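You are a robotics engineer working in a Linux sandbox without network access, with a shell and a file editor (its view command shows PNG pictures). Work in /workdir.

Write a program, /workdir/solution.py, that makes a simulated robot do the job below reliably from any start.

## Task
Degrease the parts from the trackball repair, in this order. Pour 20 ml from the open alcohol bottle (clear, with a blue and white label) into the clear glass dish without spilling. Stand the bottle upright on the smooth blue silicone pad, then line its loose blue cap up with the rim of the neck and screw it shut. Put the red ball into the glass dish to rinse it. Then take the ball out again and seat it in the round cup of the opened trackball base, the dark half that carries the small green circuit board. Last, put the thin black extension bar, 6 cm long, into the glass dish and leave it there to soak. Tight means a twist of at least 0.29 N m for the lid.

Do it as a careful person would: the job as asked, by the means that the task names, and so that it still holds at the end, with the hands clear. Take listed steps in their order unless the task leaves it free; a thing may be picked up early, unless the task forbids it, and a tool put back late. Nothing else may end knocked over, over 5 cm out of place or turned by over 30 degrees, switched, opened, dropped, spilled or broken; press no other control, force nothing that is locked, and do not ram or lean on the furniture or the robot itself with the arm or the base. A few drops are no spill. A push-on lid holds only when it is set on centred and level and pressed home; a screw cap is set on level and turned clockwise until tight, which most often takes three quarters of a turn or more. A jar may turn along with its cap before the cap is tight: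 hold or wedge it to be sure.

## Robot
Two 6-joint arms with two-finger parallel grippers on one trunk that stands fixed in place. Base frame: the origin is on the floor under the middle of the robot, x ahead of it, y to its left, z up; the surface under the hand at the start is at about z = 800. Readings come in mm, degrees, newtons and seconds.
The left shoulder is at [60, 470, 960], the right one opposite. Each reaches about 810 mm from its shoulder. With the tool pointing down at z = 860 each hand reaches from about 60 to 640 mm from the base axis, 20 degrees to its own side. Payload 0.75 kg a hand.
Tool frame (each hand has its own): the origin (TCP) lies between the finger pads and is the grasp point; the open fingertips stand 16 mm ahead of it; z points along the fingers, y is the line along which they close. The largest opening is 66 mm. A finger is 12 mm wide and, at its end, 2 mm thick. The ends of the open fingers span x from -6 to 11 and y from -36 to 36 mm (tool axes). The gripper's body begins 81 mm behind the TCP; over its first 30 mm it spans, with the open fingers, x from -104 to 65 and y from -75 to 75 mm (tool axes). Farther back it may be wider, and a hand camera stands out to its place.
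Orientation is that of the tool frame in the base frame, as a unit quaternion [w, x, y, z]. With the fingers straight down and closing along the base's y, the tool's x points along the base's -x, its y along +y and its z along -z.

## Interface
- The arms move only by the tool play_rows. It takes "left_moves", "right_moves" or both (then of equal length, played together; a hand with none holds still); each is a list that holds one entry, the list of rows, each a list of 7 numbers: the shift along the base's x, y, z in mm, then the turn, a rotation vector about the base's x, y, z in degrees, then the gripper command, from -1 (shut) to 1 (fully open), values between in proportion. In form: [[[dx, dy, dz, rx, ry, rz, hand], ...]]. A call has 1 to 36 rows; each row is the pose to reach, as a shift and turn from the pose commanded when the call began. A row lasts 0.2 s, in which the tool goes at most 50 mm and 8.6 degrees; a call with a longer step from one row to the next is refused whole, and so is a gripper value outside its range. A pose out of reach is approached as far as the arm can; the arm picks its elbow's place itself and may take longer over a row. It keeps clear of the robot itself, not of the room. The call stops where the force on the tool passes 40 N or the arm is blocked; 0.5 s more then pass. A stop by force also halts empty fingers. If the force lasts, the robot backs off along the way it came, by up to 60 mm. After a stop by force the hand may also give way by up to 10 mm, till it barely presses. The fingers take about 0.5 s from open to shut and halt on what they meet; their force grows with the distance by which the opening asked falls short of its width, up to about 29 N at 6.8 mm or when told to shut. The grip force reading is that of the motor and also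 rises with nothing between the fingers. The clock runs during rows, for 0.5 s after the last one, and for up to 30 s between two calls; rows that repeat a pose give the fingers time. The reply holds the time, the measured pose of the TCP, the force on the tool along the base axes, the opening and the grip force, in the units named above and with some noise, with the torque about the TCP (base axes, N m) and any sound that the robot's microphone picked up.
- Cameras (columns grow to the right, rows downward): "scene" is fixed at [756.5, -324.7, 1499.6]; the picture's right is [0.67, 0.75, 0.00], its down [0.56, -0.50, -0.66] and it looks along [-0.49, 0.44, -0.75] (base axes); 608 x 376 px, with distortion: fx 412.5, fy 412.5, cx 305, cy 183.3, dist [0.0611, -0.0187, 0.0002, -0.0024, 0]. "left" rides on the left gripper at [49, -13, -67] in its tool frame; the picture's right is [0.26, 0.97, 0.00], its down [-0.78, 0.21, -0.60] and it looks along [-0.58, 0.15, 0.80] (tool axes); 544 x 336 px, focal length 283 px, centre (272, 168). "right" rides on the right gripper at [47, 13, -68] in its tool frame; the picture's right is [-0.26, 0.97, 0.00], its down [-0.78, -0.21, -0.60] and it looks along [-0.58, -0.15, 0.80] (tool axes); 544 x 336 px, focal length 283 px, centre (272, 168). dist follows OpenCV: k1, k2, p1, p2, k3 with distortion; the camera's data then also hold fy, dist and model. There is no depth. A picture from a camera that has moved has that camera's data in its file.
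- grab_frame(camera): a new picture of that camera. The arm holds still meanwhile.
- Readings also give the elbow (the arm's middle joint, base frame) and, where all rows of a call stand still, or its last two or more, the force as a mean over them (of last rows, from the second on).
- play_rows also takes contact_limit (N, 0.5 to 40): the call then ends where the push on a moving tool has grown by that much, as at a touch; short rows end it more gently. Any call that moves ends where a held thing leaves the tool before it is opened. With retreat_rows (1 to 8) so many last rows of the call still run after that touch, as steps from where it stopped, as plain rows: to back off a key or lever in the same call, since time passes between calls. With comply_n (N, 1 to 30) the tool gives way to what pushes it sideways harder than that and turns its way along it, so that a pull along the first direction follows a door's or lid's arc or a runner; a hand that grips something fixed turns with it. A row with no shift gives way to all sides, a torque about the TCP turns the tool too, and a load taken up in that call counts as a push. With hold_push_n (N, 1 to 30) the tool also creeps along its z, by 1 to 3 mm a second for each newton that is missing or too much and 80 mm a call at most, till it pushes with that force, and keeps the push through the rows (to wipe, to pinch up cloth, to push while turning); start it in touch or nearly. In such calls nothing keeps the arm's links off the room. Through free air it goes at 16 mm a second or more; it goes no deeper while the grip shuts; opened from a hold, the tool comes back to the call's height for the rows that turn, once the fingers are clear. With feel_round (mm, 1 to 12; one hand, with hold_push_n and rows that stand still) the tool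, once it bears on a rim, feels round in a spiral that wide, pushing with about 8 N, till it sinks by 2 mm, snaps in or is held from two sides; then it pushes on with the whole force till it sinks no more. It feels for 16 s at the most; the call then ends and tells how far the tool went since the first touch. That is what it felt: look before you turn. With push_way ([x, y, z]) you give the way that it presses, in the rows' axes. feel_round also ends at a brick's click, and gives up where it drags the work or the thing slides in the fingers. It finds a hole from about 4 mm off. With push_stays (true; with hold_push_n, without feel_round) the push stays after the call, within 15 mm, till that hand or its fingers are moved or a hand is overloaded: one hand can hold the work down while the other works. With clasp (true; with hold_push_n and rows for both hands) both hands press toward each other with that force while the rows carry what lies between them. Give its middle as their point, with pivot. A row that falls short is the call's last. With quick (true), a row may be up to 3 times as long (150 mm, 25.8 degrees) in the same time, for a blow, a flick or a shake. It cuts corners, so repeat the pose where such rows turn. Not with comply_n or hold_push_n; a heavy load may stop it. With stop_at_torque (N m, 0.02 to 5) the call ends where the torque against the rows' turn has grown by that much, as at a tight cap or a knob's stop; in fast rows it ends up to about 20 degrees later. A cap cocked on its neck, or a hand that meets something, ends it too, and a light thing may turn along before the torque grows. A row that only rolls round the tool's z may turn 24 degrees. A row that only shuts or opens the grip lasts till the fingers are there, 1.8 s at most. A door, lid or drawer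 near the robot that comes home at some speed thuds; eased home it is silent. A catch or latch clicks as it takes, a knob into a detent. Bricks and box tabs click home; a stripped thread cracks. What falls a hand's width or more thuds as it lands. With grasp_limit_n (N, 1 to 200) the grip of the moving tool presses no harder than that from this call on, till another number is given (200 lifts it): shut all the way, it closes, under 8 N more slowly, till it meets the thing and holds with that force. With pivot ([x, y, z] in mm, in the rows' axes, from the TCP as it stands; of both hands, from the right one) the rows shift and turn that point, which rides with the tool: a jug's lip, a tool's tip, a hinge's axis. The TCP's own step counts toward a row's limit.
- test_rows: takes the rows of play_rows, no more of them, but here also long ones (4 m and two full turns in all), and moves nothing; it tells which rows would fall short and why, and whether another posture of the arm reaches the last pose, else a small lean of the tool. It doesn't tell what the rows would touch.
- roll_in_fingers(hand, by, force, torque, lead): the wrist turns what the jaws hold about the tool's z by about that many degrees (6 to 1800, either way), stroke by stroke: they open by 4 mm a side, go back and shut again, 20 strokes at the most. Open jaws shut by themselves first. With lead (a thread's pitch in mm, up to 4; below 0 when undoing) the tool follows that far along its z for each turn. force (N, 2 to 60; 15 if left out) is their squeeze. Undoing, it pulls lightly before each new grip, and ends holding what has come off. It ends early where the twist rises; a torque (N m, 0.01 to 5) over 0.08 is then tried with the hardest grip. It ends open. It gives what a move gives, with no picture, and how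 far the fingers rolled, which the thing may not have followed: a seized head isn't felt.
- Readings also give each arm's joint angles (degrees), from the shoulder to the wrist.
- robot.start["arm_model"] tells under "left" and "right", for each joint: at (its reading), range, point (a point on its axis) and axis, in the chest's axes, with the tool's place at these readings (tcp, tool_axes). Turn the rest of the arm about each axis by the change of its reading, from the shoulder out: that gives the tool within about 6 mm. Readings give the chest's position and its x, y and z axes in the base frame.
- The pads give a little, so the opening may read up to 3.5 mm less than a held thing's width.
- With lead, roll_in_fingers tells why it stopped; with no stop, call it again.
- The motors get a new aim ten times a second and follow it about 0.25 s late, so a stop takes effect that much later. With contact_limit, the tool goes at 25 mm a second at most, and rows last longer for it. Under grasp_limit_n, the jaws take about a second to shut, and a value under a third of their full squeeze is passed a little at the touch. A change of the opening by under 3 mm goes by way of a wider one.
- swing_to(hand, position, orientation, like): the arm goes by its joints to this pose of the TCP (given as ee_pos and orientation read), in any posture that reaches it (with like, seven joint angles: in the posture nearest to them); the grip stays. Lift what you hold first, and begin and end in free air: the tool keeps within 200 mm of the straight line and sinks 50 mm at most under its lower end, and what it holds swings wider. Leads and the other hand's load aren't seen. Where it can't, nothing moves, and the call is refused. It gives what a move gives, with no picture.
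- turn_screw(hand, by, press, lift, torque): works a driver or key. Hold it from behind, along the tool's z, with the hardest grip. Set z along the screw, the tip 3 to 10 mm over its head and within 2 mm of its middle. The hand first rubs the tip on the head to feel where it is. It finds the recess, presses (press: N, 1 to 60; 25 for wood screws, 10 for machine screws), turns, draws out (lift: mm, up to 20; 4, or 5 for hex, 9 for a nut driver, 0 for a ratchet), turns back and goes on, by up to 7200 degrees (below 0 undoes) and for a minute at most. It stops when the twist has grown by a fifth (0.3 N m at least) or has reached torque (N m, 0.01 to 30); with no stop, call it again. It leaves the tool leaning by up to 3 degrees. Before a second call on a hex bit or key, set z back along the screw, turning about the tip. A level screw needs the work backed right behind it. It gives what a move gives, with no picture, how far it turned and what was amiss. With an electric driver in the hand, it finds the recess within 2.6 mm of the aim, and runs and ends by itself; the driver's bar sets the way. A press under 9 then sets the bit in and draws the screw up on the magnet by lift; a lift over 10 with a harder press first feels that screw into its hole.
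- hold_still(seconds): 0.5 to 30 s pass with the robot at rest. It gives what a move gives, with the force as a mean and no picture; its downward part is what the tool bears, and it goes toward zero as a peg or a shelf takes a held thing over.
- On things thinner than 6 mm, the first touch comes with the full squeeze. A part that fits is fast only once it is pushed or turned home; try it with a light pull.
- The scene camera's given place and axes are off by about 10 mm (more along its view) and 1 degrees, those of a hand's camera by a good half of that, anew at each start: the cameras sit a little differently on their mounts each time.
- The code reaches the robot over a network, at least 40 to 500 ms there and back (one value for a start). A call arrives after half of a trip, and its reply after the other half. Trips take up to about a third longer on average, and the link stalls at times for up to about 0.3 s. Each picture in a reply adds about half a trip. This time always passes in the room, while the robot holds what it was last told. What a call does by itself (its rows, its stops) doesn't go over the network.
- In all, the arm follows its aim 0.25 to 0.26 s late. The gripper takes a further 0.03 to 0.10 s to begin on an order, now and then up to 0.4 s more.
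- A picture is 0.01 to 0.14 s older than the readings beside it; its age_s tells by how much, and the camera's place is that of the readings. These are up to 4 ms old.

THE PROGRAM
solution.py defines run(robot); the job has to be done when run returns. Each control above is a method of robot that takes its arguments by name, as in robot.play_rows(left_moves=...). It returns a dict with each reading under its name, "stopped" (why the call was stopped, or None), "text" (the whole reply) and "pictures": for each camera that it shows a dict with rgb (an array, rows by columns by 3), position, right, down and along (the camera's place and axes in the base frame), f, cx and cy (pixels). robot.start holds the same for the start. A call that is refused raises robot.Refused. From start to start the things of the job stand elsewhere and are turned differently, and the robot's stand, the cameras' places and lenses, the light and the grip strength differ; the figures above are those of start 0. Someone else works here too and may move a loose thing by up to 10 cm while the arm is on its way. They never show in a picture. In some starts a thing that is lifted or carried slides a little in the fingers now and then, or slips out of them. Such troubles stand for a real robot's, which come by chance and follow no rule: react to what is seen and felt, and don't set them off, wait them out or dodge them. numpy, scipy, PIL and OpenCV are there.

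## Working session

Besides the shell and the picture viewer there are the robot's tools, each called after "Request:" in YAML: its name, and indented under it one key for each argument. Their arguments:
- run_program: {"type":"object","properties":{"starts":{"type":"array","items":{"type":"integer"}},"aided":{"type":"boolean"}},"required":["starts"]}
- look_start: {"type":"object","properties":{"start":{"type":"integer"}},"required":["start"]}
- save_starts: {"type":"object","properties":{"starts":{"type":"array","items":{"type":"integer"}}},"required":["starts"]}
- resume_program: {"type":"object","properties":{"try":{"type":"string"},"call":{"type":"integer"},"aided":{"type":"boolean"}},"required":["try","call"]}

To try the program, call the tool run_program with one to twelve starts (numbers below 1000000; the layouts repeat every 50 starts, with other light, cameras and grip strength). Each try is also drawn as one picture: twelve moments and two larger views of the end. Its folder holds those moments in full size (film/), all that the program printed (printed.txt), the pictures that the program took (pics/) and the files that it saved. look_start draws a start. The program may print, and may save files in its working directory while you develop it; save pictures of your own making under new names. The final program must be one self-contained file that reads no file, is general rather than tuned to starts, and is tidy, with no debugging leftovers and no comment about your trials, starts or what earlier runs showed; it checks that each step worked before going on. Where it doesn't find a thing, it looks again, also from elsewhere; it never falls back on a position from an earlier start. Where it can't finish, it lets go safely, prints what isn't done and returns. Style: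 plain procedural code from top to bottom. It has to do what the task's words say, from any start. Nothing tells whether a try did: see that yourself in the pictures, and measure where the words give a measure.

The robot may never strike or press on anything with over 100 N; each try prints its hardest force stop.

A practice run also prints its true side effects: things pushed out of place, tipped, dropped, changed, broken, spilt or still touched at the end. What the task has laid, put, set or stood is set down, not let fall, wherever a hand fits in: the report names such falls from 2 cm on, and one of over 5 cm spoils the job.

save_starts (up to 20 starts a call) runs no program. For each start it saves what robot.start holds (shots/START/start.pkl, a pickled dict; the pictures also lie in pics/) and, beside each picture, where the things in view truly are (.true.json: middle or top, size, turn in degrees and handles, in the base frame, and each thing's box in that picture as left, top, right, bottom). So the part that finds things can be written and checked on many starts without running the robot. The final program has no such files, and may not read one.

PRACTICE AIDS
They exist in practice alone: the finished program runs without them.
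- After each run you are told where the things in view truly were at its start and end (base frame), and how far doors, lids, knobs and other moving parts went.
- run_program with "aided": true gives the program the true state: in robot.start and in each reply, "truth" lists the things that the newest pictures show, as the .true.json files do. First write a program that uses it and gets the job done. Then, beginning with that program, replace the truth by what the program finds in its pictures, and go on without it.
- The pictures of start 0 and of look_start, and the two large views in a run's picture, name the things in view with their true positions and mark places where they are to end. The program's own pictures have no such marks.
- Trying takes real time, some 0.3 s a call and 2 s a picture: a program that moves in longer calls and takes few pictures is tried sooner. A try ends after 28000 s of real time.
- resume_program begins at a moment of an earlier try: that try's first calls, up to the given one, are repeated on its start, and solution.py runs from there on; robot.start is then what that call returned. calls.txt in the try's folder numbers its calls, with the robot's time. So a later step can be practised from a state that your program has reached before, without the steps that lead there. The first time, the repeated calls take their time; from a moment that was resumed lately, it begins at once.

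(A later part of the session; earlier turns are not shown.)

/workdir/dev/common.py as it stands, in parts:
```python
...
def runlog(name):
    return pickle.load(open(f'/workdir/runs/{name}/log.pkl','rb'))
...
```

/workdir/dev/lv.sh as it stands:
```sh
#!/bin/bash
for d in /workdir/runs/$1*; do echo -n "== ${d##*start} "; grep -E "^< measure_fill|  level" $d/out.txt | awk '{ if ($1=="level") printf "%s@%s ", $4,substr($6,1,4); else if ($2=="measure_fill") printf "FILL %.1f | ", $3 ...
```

View /workdir/view/edge.png

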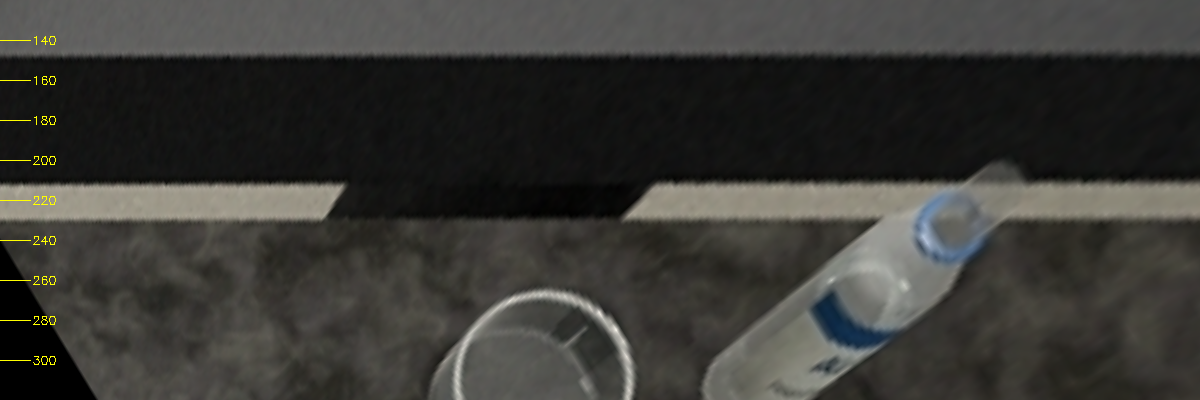

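```bash
cd /workdir/dev; grep -E " 14[0-9] " ../runs/038_start352/out.txt | cut -c1-150 | head -8; grep -E " 1(79|8[0-5]) " ../runs/038_start305/out.txt | cut -c1-150 | head; ./lv.sh 038_start352;  ./lv.sh 038_start305; python3 - <<'E'
from common import runlog
for r,a,b in (('038_start352',139,147),('038_start305',178,186),('031_start103',116,123),('031_start106',75,84)):
    L=runlog(r);print(r)
    for n in range(a,min(b,len(L))):
        e=L[n];rd=e[1]['read'] if e[0]=='pic' else e[2];tr=(e[1] if e[0]=='pic' else e[2]).get('truth') or []
        t=[(x['centre'],x.get('tilt')) for x in tr if x['name']=='alcohol bottle']
        print(' ',n,e[0],len(e[1].get('right_moves',[[]])[0]) if e[0]!='pic' else '',rd['time_s'],rd['right_ee_pos'],rd['right_finger_gap'],rd['right_finger_force'],t,rd.get('stopped'))
E
```

```text
> 141 293.2 stand_bottle
  @ 233  right [417.2 112.3 868.1] err [-0.6 1.5 -0.9] [-0.1 -0.2 -0.0] q [51 54 79 141 45 -149] lag [-0.09 -0.18 -0.93 -0.51 0.23 0.66] F [-7.0 -9.5 
  @ 293  right [417.2 113.8 867.2] q [51 54 79 141 45 -149] lag [-0.13 -0.58 -0.38 -0.34 0.14 0.18] F [-1.2 0.0 3.0] M [-0.03 0.03 -0.03] gap 39.3
  fit 179 bottle r [418.3 132.7 896.2] moved [0.3 -1.9 1.9] tilt 2.6 sup 0.35 vis 0.63 err [7.3 0.7 0.2] T 1
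  fit 179 bottle r [418.0 130.9 887.1] moved [0.7 1.8 1.2] tilt 2.9 sup 0.00 vis 0.66 err [7.0 -1.1 -8.9] T 1
  fit 179 bottle r [418.1 131.7 881.2] moved [-0.3 -7.3 -4.1] tilt 0.6 sup 0.00 vis 0.68 err [7.1 -0.3 -14.8] T 1
  fit 179 bottle r [418.5 135.4 895.9] moved [-0.5 -9.2 2.3] tilt 6.3 sup 0.06 vis 0.65 err [7.5 3.4 -0.1] T 1
  fit 179 bottle r [419.4 144.1 902.3] moved [0.8 4.0 -0.2] tilt 4.5 sup 0.20 vis 0.74 err [8.4 12.1 6.3] T 1
  fit 179 bottle r [417.0 129.8 904.5] moved [-0.5 -0.5 1.2] tilt 1.1 sup 0.05 vis 0.45 err [6.0 -2.2 8.5] T 1
  fit 179 bottle r [418.3 132.8 896.2] moved [1.4 8.0 1.2] tilt 2.7 sup 0.33 vis 0.62 err [7.3 0.8 0.2] T 1
  fit 179 bottle r [418.6 132.3 879.1] moved [0.6 -2.3 2.9] tilt 1.9 sup 0.00 vis 0.69 err [7.6 0.3 -16.9] T 1
  fit 179 bottle r [418.1 131.9 869.5] moved [0.2 -2.6 2.3] tilt 0.8 sup 0.05 vis 0.71 err [7.1 -0.1 -26.5] T 1
  fit 179 bottle r [418.0 133.2 911.1] moved [0.0 -1.5 -1.2] tilt 5.1 sup 0.17 vis 0.53 err [7.0 1.2 15.1] T 1
== 352 FILL 78.8 | 0.0@64.6 0.0@80.3 9.8@78.1 9.8@78.1 13.2@78.9 13.7@78.8 16.4@79.8 16.1@79.8 19.8@80.2 19.8@80.2 FILL 58.3 | 
== 305 FILL 78.8 | FILL 78.6 | 0.0@65.0 0.0@80.3 11.1@78.0 11.1@77.9 15.1@78.8 15.3@78.8 16.6@79.6 16.4@79.6 19.0@80.0 19.0@80.0 19.8@80.4 19.3@80.2 FILL 58.3 | 
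038_start352
  139 play_rows 2 287.1 [303.6, -275.9, 878.8] 41.6 24.5 [([298.0, -270.0, 880.0], 60)] None
  140 play_rows 0 292.4 [302.7, -276.4, 878.5] 41.6 24.5 [([297.0, -271.0, 880.0], 60)] None
  141 swing_to 0 293.2 [302.6, -276.4, 878.6] 41.6 24.0 [([297.0, -271.0, 880.0], 60)] None
  142 play_rows 6 295.1 [310.7, -289.2, 882.5] 40.2 21.2 [([304.0, -287.0, 886.0], 51)] None
  143 play_rows 6 296.9 [324.8, -293.5, 885.9] 40.2 20.7 [([321.0, -294.0, 890.0], 46)] None
  144 play_rows 6 298.9 [338.6, -292.1, 889.9] 40.2 20.2 [([339.0, -295.0, 893.0], 40)] None
  145 play_rows 6 300.7 [352.4, -217.6, 891.4] 40.2 20.7 [([353.0, -221.0, 895.0], 32)] None
  146 play_rows 6 302.5 [367.7, -136.3, 894.0] 40.2 20.4 [([370.0, -140.0, 898.0], 23)] None
038_start305
  178 play_rows 1 344.2 [411.4, 128.9, 897.0] 42.6 32.0 [([411.0, 132.0, 896.0], 1)] None
  179 pic  344.2 [411.4, 128.9, 897.0] 42.6 32.0 [([411.0, 132.0, 896.0], 1)] None
  180 pic  344.2 [411.4, 128.9, 897.0] 42.6 32.0 [([411.0, 133.0, 896.0], 1)] None
  181 play_rows 5 347.4 [411.4, 132.2, 867.1] 41.7 29.1 [([411.0, 133.0, 863.0], 3)] None
  182 play_rows 4 348.8 [411.7, 133.2, 861.4] 41.9 29.2 [([412.0, 134.0, 857.0], 2)] None
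  183 play_rows 2 349.8 [412.2, 133.4, 861.4] 41.9 29.0 [([412.0, 135.0, 857.0], 2)] None
  184 play_rows 2 351.4 [412.5, 133.2, 860.9] 65.8 0.2 [([412.0, 136.0, 857.0], 0)] None
  185 play_rows 5 353.0 [412.6, 132.7, 879.1] 65.8 0.0 [([412.0, 136.0, 857.0], 0)] None
031_start103
  116 play_rows 9 259.1 [355.0, -137.6, 881.0] 41.3 29.0 [([348.0, -138.0, 881.0], 60)] None
  117 play_rows 0 263.8 [354.6, -137.8, 881.5] 41.3 29.1 [([347.0, -138.0, 881.0], 60)] None
  118 swing_to 0 264.7 [354.6, -138.0, 881.5] 41.3 29.0 [([347.0, -138.0, 881.0], 60)] None
  119 play_rows 36 272.7 [397.7, 96.5, 896.5] 40.6 26.2 [([400.0, 90.0, 897.0], 10)] None
  120 play_rows 7 274.8 [403.8, 179.3, 892.9] 40.6 27.1 [([407.0, 173.0, 893.0], 1)] None
  121 pic  274.8 [403.8, 179.3, 892.9] 40.6 27.1 [([407.0, 173.0, 893.0], 1)] None
  122 pic  274.8 [403.8, 179.3, 892.9] 40.6 27.1 [([407.0, 173.0, 893.0], 1)] None
031_start106
  75 play_rows 6 182.2 [380.4, -39.0, 864.3] 66.0 0.0 [([357.0, -22.0, 854.0], 0)] None
  76 play_rows 2 183.4 [380.5, -38.8, 863.3] 41.2 32.7 [([357.0, -22.0, 854.0], 0)] None
  77 play_rows 5 185.0 [380.4, -39.3, 889.7] 41.2 32.8 [([357.0, -22.0, 882.0], 0)] None
  78 pic  185.0 [380.4, -39.3, 889.7] 41.2 32.8 [([358.0, -22.0, 882.0], 0)] None
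  79 play_rows 31 192.0 [378.8, -118.7, 910.2] 20.8 33.4 [([366.0, -110.0, 854.0], 1)] None
  80 play_rows 0 197.0 [378.4, -118.0, 910.1] 20.8 32.7 [([366.0, -110.0, 854.0], 1)] None
  81 pic  197.0 [378.4, -118.0, 910.1] 20.8 32.7 [([366.0, -110.0, 854.0], 1)] None
  82 play_rows 0 198.2 [378.4, -117.8, 910.1] 20.8 33.8 [([366.0, -109.0, 854.0], 1)] None
  83 play_rows 0 203.0 [378.2, -116.9, 910.0] 20.4 32.9 [([365.0, -109.0, 854.0], 0)] None
```

```bash
cd /workdir && ls && wc -l src/*.py && cat src/p1_motion.py
```

```text
__pycache__
dev
pics
runs
shots
solution.py
src
start0
view
  328 src/p1_motion.py
  220 src/p2_camera.py
  244 src/p3_things.py
  265 src/p4_hands.py
  289 src/p5_pour.py
  146 src/p6_cap.py
  235 src/p7_parts.py
 1727 total
"""Degrease the trackball parts: pour, cap the bottle, rinse and seat the ball, soak the bar.

Lengths are in mm and angles in degrees. A pose is a pair (position, axes), the axes being the
columns of a rotation matrix in the base frame. A plan is a tuple (side, poses, ...). Each step of
the job looks for its things afresh, checks its own result and raises Trouble if it did not work.
"""
from functools import partial

import cv2
import numpy as np
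from scipy.ndimage import gaussian_filter1d
from scipy.optimize import least_squares
from scipy.spatial import ConvexHull
from scipy.spatial.transform import Rotation

# ---------------------------------------------------------------- the arms

SIDES = ("left", "right")
CAMERAS = ("left", "right", "scene")
OTHER = {"left": "right", "right": "left"}
SHOULDER = {"left": np.array([60.0, 470, 960]), "right": np.array([60.0, -470, 960])}
JOINT_SIGN = {"left": np.array([-1.0, 1, 1, -1, 1, -1]), "right": np.ones(6)}
JOINT_RANGE = np.array([[-170, -95, 25, -160, 18, -168], [170, 67, 168, 160, 120, 168]])
STRETCHED = 39.0  # with the elbow straighter than this, the joints' friction alone can pass for a collision
UPPER_ARM, FOREARM, HAND = np.array([59.55, 0, 300]), 300.0, 199.7
# How far a joint's aim must lead to move it down (first row) or up (second row) its range.
FRICTION_LAG = np.array([[-0.17, -2.7, -0.8, -0.3, -0.4, -0.3], [0.17, -0.27, 0.15, 0.4, 0.3, 0.3]])
LAG_RANGE = np.array([0.3, 1.0, 0.8, 0.7, 0.6, 0.4])
OPENING = 66.0
TRAVEL_HEIGHT = 975.0
UP = np.array([0.0, 0, 1])

state = {}


class Trouble(Exception):
    """A step did not work."""


def turn(vector):
    return Rotation.from_rotvec(np.asarray(vector, float), degrees=True).as_matrix()


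def turn_between(a, b):
    return Rotation.from_matrix(b @ a.T).as_rotvec(degrees=True)


def about_y(angle):
    c, s = np.cos(np.radians(angle)), np.sin(np.radians(angle))
    return np.array([[c, 0, s], [0, 1, 0], [-s, 0, c]])


def about_z(angle):
    c, s = np.cos(np.radians(angle)), np.sin(np.radians(angle))
    return np.array([[c, -s, 0], [s, c, 0], [0, 0, 1]])


def length(v):
    return np.linalg.norm(v, axis=-1)


def unit(v):
    return v / np.linalg.norm(v, axis=-1, keepdims=True)


def apart(a, b):
    return length((a - b)[:2])


def at_height(point, z):
    return np.array([point[0], point[1], z], float)


def heading_of(direction):
    return np.degrees(np.arctan2(direction[1], direction[0]))


def bearing(side, point):
    return heading_of(point - SHOULDER[side])


def facing(yaw, lean=0.0, roll=0.0):
    """Tool axes: fingers leaning from straight down toward the heading yaw, camera beneath."""
    return about_z(yaw) @ about_y(180 - lean) @ about_z(roll)


def linkage(side, q):
    """The tool's pose at joint angles q, and its shift and turn for one degree of each joint."""
    waist = about_z(q[0])
    forearm = waist @ about_y(q[1] + q[2]) @ about_z(q[3])
    axes = forearm @ about_y(q[4]) @ about_z(q[5])
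    elbow = SHOULDER[side] + waist @ about_y(q[1]) @ UPPER_ARM
    wrist = elbow + FOREARM * forearm[:, 2]
    place = wrist + HAND * axes[:, 2]
    hinges = np.array([UP, waist[:, 1], waist[:, 1], forearm[:, 2], forearm[:, 1], axes[:, 2]])
    levers = place - np.array([SHOULDER[side], SHOULDER[side], elbow, wrist, wrist, wrist])
    return place, axes, np.hstack([np.radians(np.cross(hinges, levers)), hinges]).T


def joints_for(side, place, axes):
    """Joint angles for a pose, always with the wrist bent the same way; None if out of reach."""
    wrist = place - HAND * axes[:, 2] - SHOULDER[side]
    span, upper = length(wrist), length(UPPER_ARM)
    if not 130 < span < upper + FOREARM - 7:
        return None
    slope = np.arctan2(length(wrist[:2]), wrist[2])
    shoulder = slope - np.arccos((upper**2 + span**2 - FOREARM**2) / (2 * upper * span))
    shoulder -= np.arctan2(UPPER_ARM[0], UPPER_ARM[2])
    forearm = slope + np.arccos((FOREARM**2 + span**2 - upper**2) / (2 * FOREARM * span))
    waist = np.arctan2(wrist[1], wrist[0])
    w = (about_z(np.degrees(waist)) @ about_y(np.degrees(forearm))).T @ axes
    return np.degrees([waist, shoulder, forearm - shoulder, np.arctan2(w[1, 2], w[0, 2]),
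                       np.arccos(np.clip(w[2, 2], -1, 1)), np.arctan2(w[2, 1], -w[2, 0])])


def joints_near(side, place, axes, q):
    """Joint angles for a pose that lies close to the posture q."""
    weight = np.array([1, 1, 1, 3.5, 3.5, 3.5])
    for _ in range(5):
        p, r, slopes = linkage(side, q)
        slopes = slopes * weight[:, None]
        miss = np.r_[place - p, turn_between(r, axes)] * weight
        q = q + np.linalg.solve(slopes.T @ slopes + 0.01 * np.eye(6), slopes.T @ miss)
    return q


def joint_room(side, place, axes):
    """Degrees to spare at the tightest joint; below zero, the pose is out of reach."""
    q = joints_for(side, place - state["fit"][side][6:9], axes)
    if q is None:
        return -90.0
    room = np.minimum(q - JOINT_RANGE[0], JOINT_RANGE[1] - q) * [1, 2, 1, 2, 2, 3]
    return min(room.min(), max(2 * (q[2] - STRETCHED), room[2] / 4))


def read_pose(side):
    w, x, y, z = state["reading"][side + "_orientation"]
    return np.array(state["reading"][side + "_ee_pos"], float), Rotation.from_quat([x, y, z, w]).as_matrix()


def read_joints(side):
    q = np.delete(np.array(state["reading"][side + "_joint angles"], float), 2) * JOINT_SIGN[side]
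    return joints_near(side, *read_pose(side), q)


def corrected_pose(side, q):
    """Where the tool really is when the joints read q, by the arm's calibration."""
    fit = state["fit"][side]
    place, axes, _ = linkage(side, q + fit[:6])
    return place + fit[6:9], axes


def tool_pose(side):
    return corrected_pose(side, read_joints(side))


def gap(side):
    return state["reading"][side + "_finger_gap"]


def order(name, **arguments):
    reply = getattr(state["robot"], name)(**arguments)
    if "time_s" in reply:
        state["reading"] = reply
    return reply


def fell_short(reply):
    return any("out of reach" in key for key in reply)


def stopped_by_friction(side):
    reason = state["reading"]["stopped"] or ""
    return "force" in reason and "other arm" not in reason and read_joints(side)[2] < STRETCHED + 16


def play(side, aims):
    """Send the motors through a list of aims (poses as they are read). False if cut short."""
    size, width = 6 if side in state["held"] else 36, gap(side)
    for first in range(0, len(aims), size):
        if gap(side) < width - 3:
            raise Trouble("something slipped in the %s fingers" % side)
        place, axes = state["aim"][side]
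        grip = 2 * state["opening"][side] / OPENING - 1
        rows = [[*map(float, p - place), *map(float, turn_between(axes, r)), float(grip)]
                for p, r in aims[first:first + size]]
        reply = order("play_rows", **{side + "_moves": [rows]})
        if reply["stopped"] or fell_short(reply):
            state["aim"].update({hand: read_pose(hand) for hand in (SIDES if reply["stopped"] else [side])})
            return False
        state["aim"][side] = aims[first:first + size][-1]
    return True


def strain(side, q):
    """How the friction lags scale with the posture: the shoulder bears more, the farther out the hand is."""
    place, axes, _ = linkage(side, q)
    return np.array([1, 0.15 + apart(place - 0.5 * HAND * axes[:, 2], SHOULDER[side]) / 590, 1, 1, 1, 1])


def learn_friction(side, start, way, run_up):
    """Update the friction lags from joints that were moved one way, freely, until they stopped."""
    q = read_joints(side)
    lag = (joints_near(side, *state["aim"][side], q) - q) / strain(side, q)
    for joint in np.flatnonzero(run_up > 0.3):
        row = int(way[joint] > 0)
        change = lag[joint] - state["lag"][side][row, joint]
        if way[joint] * change > 0 or way[joint] * (q - start)[joint] > 0.2 or run_up[joint] > 3:
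            state["lag"][side][row, joint] += 0.6 * change
    state["lag"][side] = np.clip(state["lag"][side], FRICTION_LAG - LAG_RANGE, FRICTION_LAG + LAG_RANGE)


def follow(side, path, speed=35.0, spin=7.0, free=True, resumes=5):
    """Move through postures (joint angles as read), leading each joint by its friction lag."""
    q = start = read_joints(side)
    last = state["aim"][side]
    lag = np.clip(joints_near(side, *last, q) - q, *state["lag"][side] * strain(side, q))
    way, run_up, aims = np.zeros(6), np.zeros(6), []
    for posture in path:
        step = posture - q
        run_up = np.where(np.sign(step) == way, run_up, 0) + abs(step)
        way, q = np.sign(step), posture
        low, high = state["lag"][side] * strain(side, q)
        lag += (np.where(step > 0, high, low) - lag) * np.minimum(abs(step) / 0.15, 1)
        aim = linkage(side, q + lag)[:2]
        shift, twist = aim[0] - last[0], turn_between(last[1], aim[1])
        parts = int(max(length(shift) / min(48, speed + 20), length(twist) / min(8.4, spin + 3))) + 1
        aims += [(last[0] + shift * k / parts, turn(twist * k / parts) @ last[1]) for k in range(1, parts + 1)]
        last = aim
    if play(side, aims + [last]):
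        if free:
            learn_friction(side, start, way, run_up)
    elif resumes and stopped_by_friction(side):
        nearest = length(np.array(path) - read_joints(side)).argmin()
        follow(side, path[nearest:], speed, spin, free, resumes - 1)
    else:
        raise Trouble("the %s arm was stopped" % side)


def postures_along(side, q, poses, speed=35.0, spin=7.0):
    """Postures (as read) that lead the real tool from posture q along straight lines through poses."""
    fit = state["fit"][side]
    q = q + fit[:6]
    place, axes, _ = linkage(side, q)
    path = []
    for goal, goal_axes in poses:
        shift, twist = goal - fit[6:9] - place, turn_between(axes, goal_axes)
        parts = int(max(length(shift) / speed, length(twist) / spin)) + 1
        for k in range(1, parts + 1):
            q = joints_near(side, place + shift * k / parts, turn(twist * k / parts) @ axes, q)
            path.append(q - fit[:6])
        place, axes = place + shift, goal_axes
    return path


def move(side, poses, speed=20.0, spin=5.0, free=True):
    """Move the real tool along straight lines through poses; speed and spin are per row."""
    follow(side, postures_along(side, read_joints(side), poses, speed, spin), speed, spin, free)


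def settle(side, place, axes, within=2.5, tries=2):
    """Nudge the tool until it really is at a pose close by."""
    for _ in range(tries):
        p, r = tool_pose(side)
        if length(place - p) < within and length(turn_between(r, axes)) < 0.5 * within:
            break
        move(side, [(place, axes)], speed=15)


def aloft(side, place, axes, height):
    """The place at a height over a pose, drawn in toward the shoulder as far as need be."""
    place = at_height(place, max(place[2], height))
    inward = unit(at_height(SHOULDER[side] - place, 0))
    for pull in range(0, 300, 5):
        q = joints_for(side, place + pull * inward - state["fit"][side][6:9], axes)
        if q is not None and q[2] > STRETCHED + 10:
            return place + pull * inward
    raise Trouble("a place is out of the %s arm's reach" % side)


def route(side, place, axes, height=TRAVEL_HEIGHT, speed=35.0):
    """Postures that go up to a height, across by the joints, and down to a pose."""
    fit = state["fit"][side]
    here, here_axes = tool_pose(side)
    above, over = aloft(side, here, here_axes, height), aloft(side, place, axes, height)
    path = postures_along(side, read_joints(side), [(above, here_axes)], speed)
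    path += path[-1:] * 3  # the arm trails its aim, and would cut the corner
    start, end = path[-1] + fit[:6], joints_for(side, over - fit[6:9], axes)
    parts = int(max(length(over - above), 5 * abs(end - start).max()) / speed) + 1
    for share in np.linspace(0, 1, parts + 1)[1:]:
        q = start + share * (end - start)
        p, r, _ = linkage(side, q)
        level = above[2] + share * (over[2] - above[2]) - fit[8]
        path.append(joints_near(side, at_height(p, np.clip(p[2], level - 5, level + 15)), r, q) - fit[:6])
    return path + postures_along(side, path[-1], [(place, axes)], min(speed, 25))


def travel(side, place, axes, height=TRAVEL_HEIGHT, speed=35.0):
    follow(side, route(side, place, axes, height, speed), speed)


def restate_aim(side):
    """Name the arm's aim outright, since rows only tell how it changes."""
    place, axes = state["aim"][side]
    order("swing_to", hand=side, position=place.tolist(), like=list(state["reading"][side + "_joint angles"]),
          orientation=np.roll(Rotation.from_matrix(axes).as_quat(), 1).tolist())


def park(side):
    place = np.array([250, 0.8 * SHOULDER[side][1], 1060])
    if length(tool_pose(side)[0] - place) > 25:
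        travel(side, place, facing(-0.05 * SHOULDER[side][1]))
        restate_aim(side)


def set_opening(side, opening):
    state["opening"][side] = float(np.clip(opening, 0, OPENING))
    if not any(play(side, [state["aim"][side]] * 2) for _ in range(3)):
        raise Trouble("the %s fingers were stopped" % side)


def begin(robot):
    state.clear()
    state.update(robot=robot, reading=robot.start, opening={side: OPENING for side in SIDES},
                 fit={camera: np.zeros(15) for camera in CAMERAS}, gains={camera: np.ones(3) for camera in CAMERAS},
                 lag={side: FRICTION_LAG.copy() for side in SIDES}, mount={}, things={}, held={})
    state["aim"] = {side: read_pose(side) for side in SIDES}
```

```bash
cd /workdir && cat src/p5_pour.py
```

```text
# ---------------------------------------------------------------- pouring

DOSE, SHORTFALL = 20.0, 2.0
DISH_FLOOR, DISH_BORE = 3.8, 41.0
MENISCUS = 1.5  # how much deeper the liquid looks at the dish's wall than it is
BORE, BOTTLE_FLOOR = 21.0, 1.5
LIP_HEAD = 2.3  # how far the liquid stands over the lip when the flow has died down
READY = 2.5  # how far short of the dose's tilt the bottle waits for its first dip
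BOTTLE_PACE = 5.0, 4.0  # so slow that a bottle which slides down onto the bench is not dragged over
WINDOW = 86.0  # the gap between the ends of the label
ROUND, LEVELS = np.arange(0, 360, 3.0), np.arange(28, 70, 0.2)


def within(angles, middle, half):
    return abs((angles - middle + 180) % 360 - 180) < half


def unrolled(view, heights):
    """The bottle's wall as a picture (rows are heights, columns go round), and which columns show."""
    foot = place_of("bottle")
    pixels = project(view, foot + np.array([circle(BOTTLE_RADIUS - 0.7, height, ROUND) for height in heights]))
    shown = within(ROUND, heading_of(view["place"] - foot), 60) & (sample(view["free"], pixels).min(0) > 0.99)
    return sample(view["rgb"], pixels), shown


def window_votes(view):
    """For each direction round the bottle, how well a gap in the label there agrees with a view."""
    wall, shown = unrolled(view, np.linspace(BAND[0] + 3, BAND[1] - 3, 4))
    bare = np.where(np.median(tint(wall, BLUE), 0) < 0.17, 1, -1) * shown
    return np.array([bare[within(ROUND, middle, WINDOW / 2)].sum() for middle in ROUND])


def level_votes(view, window):
    """For each height, the signs of the liquid's rim: a straight bright line, or an edge with light above it."""
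    wall, shown = unrolled(view, LEVELS)
    shown &= within(ROUND, window, WINDOW / 2 - 5)
    if shown.sum() < 7:
        return 0
    light = np.log(wall[:, shown].mean(2) + 10)
    edge, line = (gaussian_filter1d(light - light.mean(0), 2.5, axis=0, order=k) for k in (1, 2))
    return np.maximum(np.percentile(edge - 5 * line, 30, axis=1), 0) * min(shown.sum() / 14, 1)


def level_plans(target, headings):
    """Poses from which a hand's camera looks at the bottle's side, a little from above."""
    for heading in headings:
        eye = target + 165 * about_z(heading) @ about_y(-22)[:, 0]
        for lean, swing in ((34, 0), (24, 0), (50, 0), (50, 25), (50, -25)):
            axes = facing(heading + 180 + swing, lean)
            for side in ("right", "left"):
                mount, mount_axes = state["mount"][side]
                x, y, z = (target - eye) @ axes @ mount_axes
                if abs(x) < 0.55 * z and -0.4 * z < y < 0.15 * z:
                    yield side, [(eye - axes @ mount, axes)], heading


def measure_fill():
    """How many ml the standing bottle holds, read through the gap in its label."""
    target = locate("bottle") + 50 * UP
    windows, levels, tried = np.zeros(len(ROUND)), np.zeros(len(LEVELS)), []
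    for lead in (3.5, 3, 2.5, 2.2, 2, 1.8, 1.6):
        window = state.get("window", bearing("right", target) + 180)
        headings = sorted(window + np.array([0, 20, -20, 35, -35, 50, -50, 58, -58, 66, -66, 75, -75]),
                          key=lambda heading: within(np.array(tried), heading, 12).sum())
        side, (pose,), heading = choose(level_plans(target, headings))
        park(OTHER[side])
        set_opening(side, OPENING)
        travel(side, *pose)
        view = look(side)
        confirm(view, "bottle")
        tried.append(heading)
        windows += window_votes(view)
        state["window"] = ROUND[windows.argmax()]
        levels += level_votes(view, state["window"])
        level = LEVELS[levels.argmax()]
        if levels.max() > max(0.006, lead * levels[abs(LEVELS - level) > 3].max()):
            return np.pi * BORE**2 * (level - BOTTLE_FLOOR) / 1000
    raise Trouble("the level in the bottle cannot be read")


def tilt_that_leaves(volume):
    """The tilt at which the bottle can hold no more than so many ml."""
    heights = np.arange(BOTTLE_FLOOR, BOTTLE_HEIGHT, 0.1)
    bores = np.interp(heights, [70, 75, 80, 90, 93], [BORE, 20, 17.5, 12, 10.2])
    tilts = np.radians(np.arange(92, 45, -0.25))[:, None]
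    depths = ((BOTTLE_HEIGHT - heights) * np.cos(tilts) + LIP_HEAD) / np.sin(tilts) - bores[-1]
    wet = np.clip(depths / bores, -1, 1)
    volumes = (bores**2 * (np.arccos(-wet) + wet * np.sqrt(1 - wet**2))).sum(1) * 0.1 / 1000
    return np.interp(volume, volumes, np.degrees(tilts[:, 0]))


def check_bottle():
    if check_hold("right") > 8:
        raise Trouble("the bottle slid in the fingers")


def take_bottle(lean):
    """Grasp the bottle from the side, by choice with the fingers at this lean, and lift it.

    The farther forward the camera sits on the hand, the higher the grip, which keeps the collar in the picture.
    """
    forward = state["fit"]["right"][9:12] @ [0.5, 0, 1]
    place = locate("bottle") + (MIDDLE["bottle"] + np.clip(forward - 3, 0, 7)) * UP
    poses = [(place, facing(bearing("right", place) + swing, lean))
             for lean in (lean, 55, 64, 72, 45) for swing in (30, 25, 35, 20, 45, 15, 55, 10, 65, -30, -45)]
    _, (_, (place, axes)) = choose((("right", [approach(*pose), pose]) for pose in poses), but=["bottle"])
    state["things"]["bottle"] = place_of("bottle"), about_z(heading_of(axes[:, 2]))
    grasp("right", "bottle", place, axes)
    lift("right", 30)
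    check_bottle()


def tipping(mouth, heading, tilt, lifted=True):
    """The tool pose that tips the held bottle toward a heading, its mouth over a place, clear of the dish's rim."""
    axes = about_z(heading) @ about_y(tilt)
    heel = TABLE + lifted * np.interp(tilt, [0, 30, 90], [30, 40, 28.5])
    height = heel + BOTTLE_HEIGHT * axes[2, 2] - BOTTLE_RADIUS * axes[2, 0]
    middle = at_height(mouth, height) - (BOTTLE_HEIGHT - MIDDLE["bottle"]) * axes[:, 2]
    return holding_at("right", middle, axes @ state["held"]["right"]["pose"][1].T)


def bottle_now():
    """The held bottle's mouth, heading and tilt."""
    foot, axes = held_pose("right")
    heading = heading_of(np.cross(axes[:, 1], UP))
    return foot + BOTTLE_HEIGHT * axes[:, 2], heading, np.degrees(np.arctan2(-axes[2, 0], axes[2, 2]))


def bottle_path(*stations):
    """Tool poses that take the held bottle through stations (mouth, heading, tilt)."""
    return [tipping(*(a + (b - a) * share for a, b in zip(start, end)))
            for start, end in zip((bottle_now(), *stations), stations) for share in np.linspace(0, 1, 7)[1:]]


def pour_plans(dish):
    """Ways to tip the bottle over the dish, side on to the left hand's camera."""
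    for swing in (0, 10, -10, 20, -20, 30, -30):
        heading = bearing("left", dish) + 90 + swing
        mouth = dish - 5 * about_z(heading)[:, 0]
        yield "right", [tipping(mouth, heading, tilt) for tilt in (55, 70, 85)], mouth, heading


def ways_to_pour(dish, mouth, heading):
    """The open bottle goes upright round the dish, and is tipped from as far behind it as the arm allows.

    Its heading changes much only once it is tipped, when the wrist is well bent.
    """
    here, first, _ = bottle_now()
    for short, turned in [(short, turned) for short in (20, 50, 80, 120, 160) for turned in (0, -12, 12, 25)]:
        angles = np.linspace(heading_of(here - dish) % 360, first + turned + 180 - short, 5)[1:]
        upright = [(place, first + turned, 0) for place in dish + circle(82, 0, angles)]
        tipped = [(mouth, first + turned, 45), (mouth, heading, 55), (mouth, heading, 65)]
        yield "right", bottle_path(*upright, *tipped), upright, tipped


def spot_on_pad():
    """Where the bottle is to stand: in the pad's middle, or nearer if that is a long reach for the right arm."""
    pad = at_height(locate("pad"), MAT)
    inward = at_height(SHOULDER["right"] - pad, 0)
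    return pad + np.clip(length(inward) - 705, 0, 30) * unit(inward)


def stand_plans(foot):
    mouth, _, tilt = bottle_now()
    for swing in (30, 25, 35, 20, 45, 15, 55, 10, 0):
        heading = bearing("right", foot) + swing
        path = bottle_path((mouth, heading, min(tilt, 45)), ((mouth + foot) / 2, heading, 0), (foot, heading, 0))
        yield "right", path + [tipping(foot, heading, 0, lifted=False)], heading


def stand_bottle(foot):
    """Right the held bottle and stand it on the bench."""
    _, path, heading = choose(stand_plans(foot), but=["bottle"])
    move("right", path[:-1], *BOTTLE_PACE)
    check_hold("right")
    state["window"] += heading - heading_of(state["held"]["right"]["from"][1][:, 2])
    set_down("right", foot + MIDDLE["bottle"] * UP, tipping(foot, heading, 0)[1])
    release("right")
    draw_back("right")


def watch_tilt():
    """See with both hands' cameras how the bottle really lies; the view from the side counts most."""
    check_bottle()
    held, tool_axes = held_pose("right"), tool_pose("right")[1]
    seen, _, _ = fit_pose(look("left"), "bottle", held, [3, 1, 3, 0.3, 4, 0.3], tool_axes, (6, 3, 1.5, 1))
    if length(turn_between(seen[1], held[1])) > 4:
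        raise Trouble("the cameras disagree on the bottle's tilt")
    axes = turn(0.25 * turn_between(seen[1], held[1])) @ seen[1]
    note_hold("right", (grip_point("bottle", seen) - MIDDLE["bottle"] * axes[:, 2], axes))
    return bottle_now()[2]


def dish_fill(dish):
    """How many ml the left camera sees in the dish, where calm liquid shows as a light band on the near wall."""
    view, heights = look("left"), np.arange(-3, 18, 0.05)
    arc = heading_of(view["place"] - dish) + np.arange(-50, 51.0)
    pixels = project(view, dish + np.array([circle(DISH_BORE, height, arc) for height in heights]))
    light = sample(view["rgb"]**2.2, pixels).mean(2)
    slope = np.sort(gaussian_filter1d(light, 8, axis=0, order=1))[:, 20:-20].mean(1)
    foot = np.where(abs(heights - 2.5) < 3, slope, 0).argmax()
    top = np.where(abs(heights - heights[foot] - 7) < 5, slope, 0).argmin()
    if not 0.15 * slope[foot] < -slope[top] < 0.8 * slope[foot]:
        return 0.0
    return np.pi * DISH_BORE**2 * (heights[top] - heights[foot] - MENISCUS) / 1000


def calm_fill(dish, least):
    """Read the dish once its ripples have died down. It holds at least so many ml."""
    seen = np.inf
    for seconds in (4, 1.5, 1.5, 2, 2):
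        order("hold_still", seconds=seconds)
        before, seen = seen, dish_fill(dish)
        if abs(seen - before) < 0.6 and seen > least - 1:
            return (seen + before) / 2
    return max(seen, least)


def dose(dish, mark, leeway):
    """Dip the bottle by the wrist alone, ever deeper, until the dish shows a mark or the leeway is used up.

    Returns by how many ml the dish then reads over the mark.
    """
    q = joints_near("right", *state["aim"]["right"], read_joints("right"))
    depth, seen = READY - 1.5, dish_fill(dish)
    while seen < mark - 0.5 and depth < READY + leeway + 5 * (seen / mark)**2:
        depth += np.clip((mark - seen) / 7, 0.2, 0.8)
        dwell = np.zeros(8 if mark - seen > 3 else 2)
        bends = depth - np.r_[3.8, 3, 2.2, 1.5, 1.5, 1.5, 0.7, dwell, 1.2, 2.8, 4.5]
        if not play("right", [linkage("right", q + [0, 0, 0, 0, bend, 0])[:2] for bend in bends]):
            raise Trouble("the right arm was stopped while pouring")
        seen = calm_fill(dish, seen)
    return seen - mark


def tip_out(dish, poured, leeway):
    """Pour from the held bottle what is missing from the dose. Returns how many ml the dish then seems to hold."""
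    _, _, mouth, heading = choose(pour_plans(dish), but=["bottle"])
    for stations in choose(ways_to_pour(dish, mouth, heading), but=["bottle"], enough=14)[2:]:
        move("right", bottle_path(*stations), *BOTTLE_PACE)
        check_bottle()
    target = at_height(mouth - 45 * about_z(heading)[:, 0], TABLE + 55)
    poses = [aiming("left", target, facing(heading - 90 + swing, lean), distance)
             for swing in (-22, -10, 0, 15) for distance in (215, 245, 275) for lean in (34, 42)]
    _, (pose,) = choose((("left", [pose]) for pose in poses), but=["bottle"])
    travel("left", *pose)
    view = look("left")
    mouth = mouth + confirm(view, "dish")
    (dish, _), _, _ = fit_pose(view, "dish", state["things"]["dish"], [3, 3, 3, 0, 0, 0], reaches=(4, 2, 1.5))
    misreading = (dish_fill(dish) or poured) - poured
    tilt = tilt_that_leaves(state["fill"] - DOSE)
    for stage in (tilt - 9, tilt - 4.5, tilt - READY):
        move("right", [tipping(mouth, heading, step) for step in np.linspace(watch_tilt(), stage, 7)[1:]], 5, 0.6)
    excess = dose(dish, DOSE + misreading * (poured > 5), leeway)
    move("right", [tipping(mouth, heading, 60)], 10, 3)
    park("left")
    return DOSE + excess


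def pour():
    """Pour until the dish holds the dose. Its reading is the finer one, and counts if the bottle's bears it out."""
    seen = 0.0
    for leeway in (0.5, 1.3, 2.1, 2.9, None):
        fill = measure_fill()
        poured = state.setdefault("fill", fill) - fill
        if abs(seen - poured) < 4:
            poured = seen
        if poured > DOSE - SHORTFALL:
            print("Poured %.1f ml." % poured)
            return
        if leeway is None:
            raise Trouble("too little comes out of the bottle")
        foot, dish = spot_on_pad(), locate("dish")
        take_bottle(np.clip(apart(dish, SHOULDER["right"]) / 5 - 40, 57, 72))
        seen = tip_out(dish, poured, leeway)
        stand_bottle(foot)


def stand_on_pad():
    """Make sure that the bottle stands well within the pad."""
    for _ in range(3):
        foot = spot_on_pad()
        if apart(locate("bottle"), foot) < 10:
            return
        take_bottle(60)
        stand_bottle(foot)
    raise Trouble("the bottle does not stay on the pad")
```

```bash
cd /workdir && cat src/p4_hands.py
```

```text
# ---------------------------------------------------------------- looking and grasping

# Poses (place, yaw, lean, roll) of the right hand, mirrored for the left, that turn every joint over the table.
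SURVEY = [((260, -250, 1080), 30, -10, 0), ((280, -130, 985), 15, 25, 0), ((390, -60, 985), -60, 0, 0),
          ((430, -60, 985), 50, 10, 0), ((450, -20, 985), 50, 35, -130), ((430, -170, 1000), 160, 0, 0),
          ((300, -130, 1040), 90, -10, 0), ((340, -220, 980), 95, 35, 0), ((470, -150, 980), 40, 45, 140)]
LEAST_SCORE = {"bottle": 0.15, "dish": 0.6, "pad": 0.6, "cap": 0.7, "ball": 0.6, "base": 0.76, "bar": 0.78}
LEAST_SUPPORT = {"bottle": 0.14, "dish": 0.35, "pad": 0.25, "cap": 0.22, "ball": 0.3, "base": 0.3, "bar": 0.23}
GRIP_WIDTH = {"bottle": 2 * BOTTLE_RADIUS, "cap": 2 * CAP_RADIUS, "ball": 2 * BALL_RADIUS, "bar": 2 * BAR_RADIUS}
GRIP_OPENING = {"bottle": OPENING, "cap": 46, "ball": 43, "bar": 24}
COMFORT = 24.0
CARRY_HEIGHT = TABLE + 62


def place_of(name):
    return state["things"][name][0]


def grip_point(name, pose=None):
    place, axes = pose or state["things"][name]
    return place + MIDDLE[name] * axes[:, 2]


def obstacles(but):
    """Points on the known things that stand up from the bench."""
    return np.vstack([place + SOLIDS[name] @ axes.T for name, (place, axes) in state["things"].items()
                      if name not in ("pad", "bar", *but)])


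def best_plan(plans, opening=OPENING, but=(), enough=COMFORT):
    """Of plans (side, poses, ...) the first with enough room in the joints and round the hand, else the best."""
    parts = hand_parts(opening)
    faces = [ConvexHull(part).equations for part in parts]
    points = obstacles(but)

    def room(side, place, axes):
        local = (points - place) @ axes
        clear = min((local @ face[:, :3].T + face[:, 3]).max(1).min() for face in faces)
        above = place[2] + (np.vstack(parts[2:]) @ axes[2]).min() - MAT
        return min(joint_room(side, place, axes), 2 * clear, 4 * above)

    best, most = None, 0
    for plan in plans:
        least = enough
        for pose in plan[1]:
            least = min(least, room(plan[0], *pose))
            if least <= most:
                break
        if least > most:
            best, most = plan, least
        if most == enough:
            break
    return best, most


def choose(plans, opening=OPENING, but=(), enough=COMFORT):
    plan, _ = best_plan(plans, opening, but, enough)
    if plan is None:
        raise Trouble("no hand can get there")
    return plan


def aiming(side, target, axes, distance):
    """The tool pose with these axes that puts a target in the middle of the hand's picture."""
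    mount, mount_axes = state["mount"][side]
    return target - axes @ (mount + distance * mount_axes[:, 2]), axes


def vantages(name, place, sides):
    """Plans that look down on a place from travelling height: at a slant for the bottle, else steeply."""
    target = at_height(place, TABLE + MIDDLE[name])
    for side in sides:
        steep = [(0, lean, k * 145 * np.sign(SHOULDER[side][1])) for lean in (30, 45, 60, 72) for k in (-1, 1)]
        slanted = [(swing, lean, 0) for lean in (5, 20) for swing in (0, 50, -50)]
        for swing, lean, roll in slanted if name == "bottle" else steep + slanted:
            axes = facing(bearing(side, target) + swing, lean, roll)
            near, far = (aiming(side, target, axes, distance)[0][2] for distance in (0, 1))
            yield side, [aiming(side, target, axes, (TRAVEL_HEIGHT - near) / (far - near))]


def spot(name, view, near):
    """Look for a thing round a place in one view, and note its pose if it is there."""
    found = []
    for score, pose in search([view], name, (near[:2] - 140, near[:2] + 140), 6):
        if score > LEAST_SCORE[name]:
            if name == "bar":
                pose = ground(view, pose[0]), pose[1]
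            pose, support, shown = fit_pose(view, name, pose, [8, 8, 1, 0, 0, 8])
            if support > max(LEAST_SUPPORT[name], 0.26) and shown > 0.75:
                found.append((score + support - apart(pose[0], near) / 1000, pose))
    if found:
        state["things"][name] = max(found, key=lambda entry: entry[0])[1]
    return bool(found)


def guesses(name):
    """Where to look for a thing: where it was last seen, where the scene camera suggests, then all over."""
    if name in state["things"]:
        yield place_of(name)
    for side in SIDES:
        park(side)
    yield from (pose[0] for _, pose in search([look("scene")], name, BENCH))
    yield from (np.array([x, y, TABLE]) for x in (330.0, 560) for y in (-280, -90, 90, 280))


def locate(name, side="right"):
    """Find a thing with a hand's camera, by choice that of the given side."""
    for guess in guesses(name):
        plans = list(vantages(name, guess, (side, OTHER[side])))
        for _ in range(2):
            plan, _ = best_plan(plans)
            if plan:
                hand, (pose,) = plan
                park(OTHER[hand])
                travel(hand, *pose)
                set_opening(hand, OPENING)
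                if spot(name, look(hand), guess):
                    return place_of(name)
                plans = [other for other in plans if length(other[1][0][0] - pose[0]) > 90]
    raise Trouble("the %s is nowhere to be seen" % name)


def survey():
    """Calibrate the arms and cameras on the table's grain, and note roughly where the things are."""
    views = [make_view(camera, picture) for camera, picture in state["robot"].start["pictures"].items()]
    for side in SIDES:
        restate_aim(side)
    for side, mirror in (("left", -1), ("right", 1)):
        park(OTHER[side])
        for place, yaw, lean, roll in SURVEY:
            travel(side, np.array(place, float) * [1, mirror, 1], facing(mirror * yaw, lean, mirror * roll))
            views.append(look(side))
    park("right")
    views.append(look("scene"))
    balance_colours(views)
    if min(calibrate(views).values()) < 7:
        raise Trouble("the cameras' pictures do not agree")
    overviews = [view for view in views if view["place"][2] > TABLE + 280]
    for name in PATTERNS:
        state["things"][name] = search(overviews, name, BENCH)[0][1]


def confirm(view, name):
    """Refine a thing's pose from close by, and return how far that moved its grip point."""
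    before = grip_point(name)
    loads = [held_pose(side)[0] + SOLIDS[held["name"]] @ held_pose(side)[1].T for side, held in state["held"].items()]
    mask_view(view, robot_parts(view, SIDES) + loads)
    spread = [3, 3, {"ball": 3, "bottle": 1}.get(name, 0.5), 0, 0, 3]
    pose, support, shown = best_fit(view, name, state["things"][name], circle(4, 0)[::9], spread)
    if support < LEAST_SUPPORT[name] or shown < 0.15:
        raise Trouble("the %s is no longer where it was" % name)
    state["things"][name] = pose
    return grip_point(name) - before


def grips(side, name):
    return 0.75 * GRIP_WIDTH[name] - 1.5 < gap(side) < GRIP_WIDTH[name] + 2.5


def approach(place, axes):
    """The pose from which the fingers advance on a grasp."""
    return place - 50 * axes[:, 2] + 14 * UP, axes


def grasp(side, name, place, axes):
    """Close the fingers on a thing, having made sure on the way in that it is still there."""
    if OTHER[side] not in state["held"]:
        park(OTHER[side])
    set_opening(side, GRIP_OPENING[name])
    travel(side, *approach(place, axes))
    place = place + confirm(look(side), name)
    back, up = (24, 4) if name == "bottle" else (12, 14)
    move(side, [(place - back * axes[:, 2] + up * UP, axes)], 10)
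    place = place + confirm(look(side), name)
    move(side, [(place, axes)], 6, free=name != "bar")
    if name == "bar":
        set_opening(side, GRIP_WIDTH[name] + 5)
        move(side, [(place, axes)], free=False)
    else:
        settle(side, place, axes, 3)
    set_opening(side, 0)
    if not grips(side, name):
        raise Trouble("the fingers missed the %s" % name)
    thing, thing_axes = state["things"][name]
    place, axes = tool_pose(side)
    centred = thing - axes[:, 1] * ((grip_point(name) - place) @ axes[:, 1])
    state["held"][side] = {"name": name, "from": (grip_point(name), axes), "going back": False}
    note_hold(side, (centred, thing_axes))


def held_pose(side):
    place, axes = tool_pose(side)
    offset, relative = state["held"][side]["pose"]
    return place + axes @ offset, axes @ relative


def note_hold(side, pose):
    place, axes = tool_pose(side)
    state["held"][side]["pose"] = (pose[0] - place) @ axes, axes.T @ pose[1]


def check_hold(side):
    """Make sure that a thing is still in the fingers, and see how it sits there now. Returns how far it has slid."""
    name = state["held"][side]["name"]
    if not grips(side, name):
        raise Trouble("the %s slipped out of the fingers" % name)
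    view, (place, thing_axes), axes = look(side), held_pose(side), tool_pose(side)[1]
    mask_view(view, robot_parts(view, [side]))
    lengthwise = np.outer([-18, -27, -35, 18], thing_axes[:, 0 if name == "bar" else 2])
    slides = np.vstack([circle(10, 0)[::6] @ axes.T[[0, 2, 1]], lengthwise])
    pose, support, _ = best_fit(view, name, (place, thing_axes), slides, [5, 1.5, 5, 0.7, 8, 0.7], axes, (7, 4, 2, 1.5))
    if support >= LEAST_SUPPORT[name]:
        note_hold(side, pose)
    elif not state["held"][side]["going back"]:
        raise Trouble("the %s does not sit in the fingers as it should" % name)
    return length(grip_point(name, pose) - grip_point(name, (place, thing_axes)))


def holding_at(side, point, axes):
    """The tool pose with these axes that brings the held thing's grip point to a point."""
    held = state["held"][side]
    return point - axes @ grip_point(held["name"], held["pose"]), axes


def carry(side, point, axes):
    """Take the held thing to a point, low over the bench if nothing is in the way."""
    pose = holding_at(side, point, axes)
    low = [corrected_pose(side, q) for q in route(side, *pose, CARRY_HEIGHT, 20)]
    across = [(p, r) for p, r in low if p[2] > CARRY_HEIGHT - 10]
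    _, room = best_plan([(side, across)], gap(side), [state["held"][side]["name"]])
    travel(side, *pose, CARRY_HEIGHT if room > 5 else TRAVEL_HEIGHT, 20)


def set_down(side, point, axes):
    """Lower the held thing from just above a point until it rests there."""
    check_hold(side)
    move(side, [holding_at(side, point + 10 * UP, axes)], 8)
    settle(side, *holding_at(side, point + 7 * UP, axes))
    move(side, [holding_at(side, point - UP, axes)], 4, free=False)


def release(side):
    """Stop pressing on a thing that has been set down, and open the fingers."""
    move(side, [tool_pose(side)], free=False)
    name, pose = state["held"][side]["name"], held_pose(side)
    state["things"][name] = grip_point(name, pose) - MIDDLE[name] * UP, about_z(heading_of(pose[1][:, 0]))
    del state["held"][side]
    set_opening(side, GRIP_OPENING[name] if name != "bar" else 2 * GRIP_WIDTH[name])


def lift(side, height):
    place, axes = tool_pose(side)
    for _ in range(4):
        move(side, [(place + height * UP, axes)], 8)
        if tool_pose(side)[0][2] > place[2] + 0.8 * height:
            return
    raise Trouble("the %s hand does not rise" % side)


def draw_back(side):
    pose = approach(*tool_pose(side))
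    lift(side, 16)
    move(side, [pose], 12)
```

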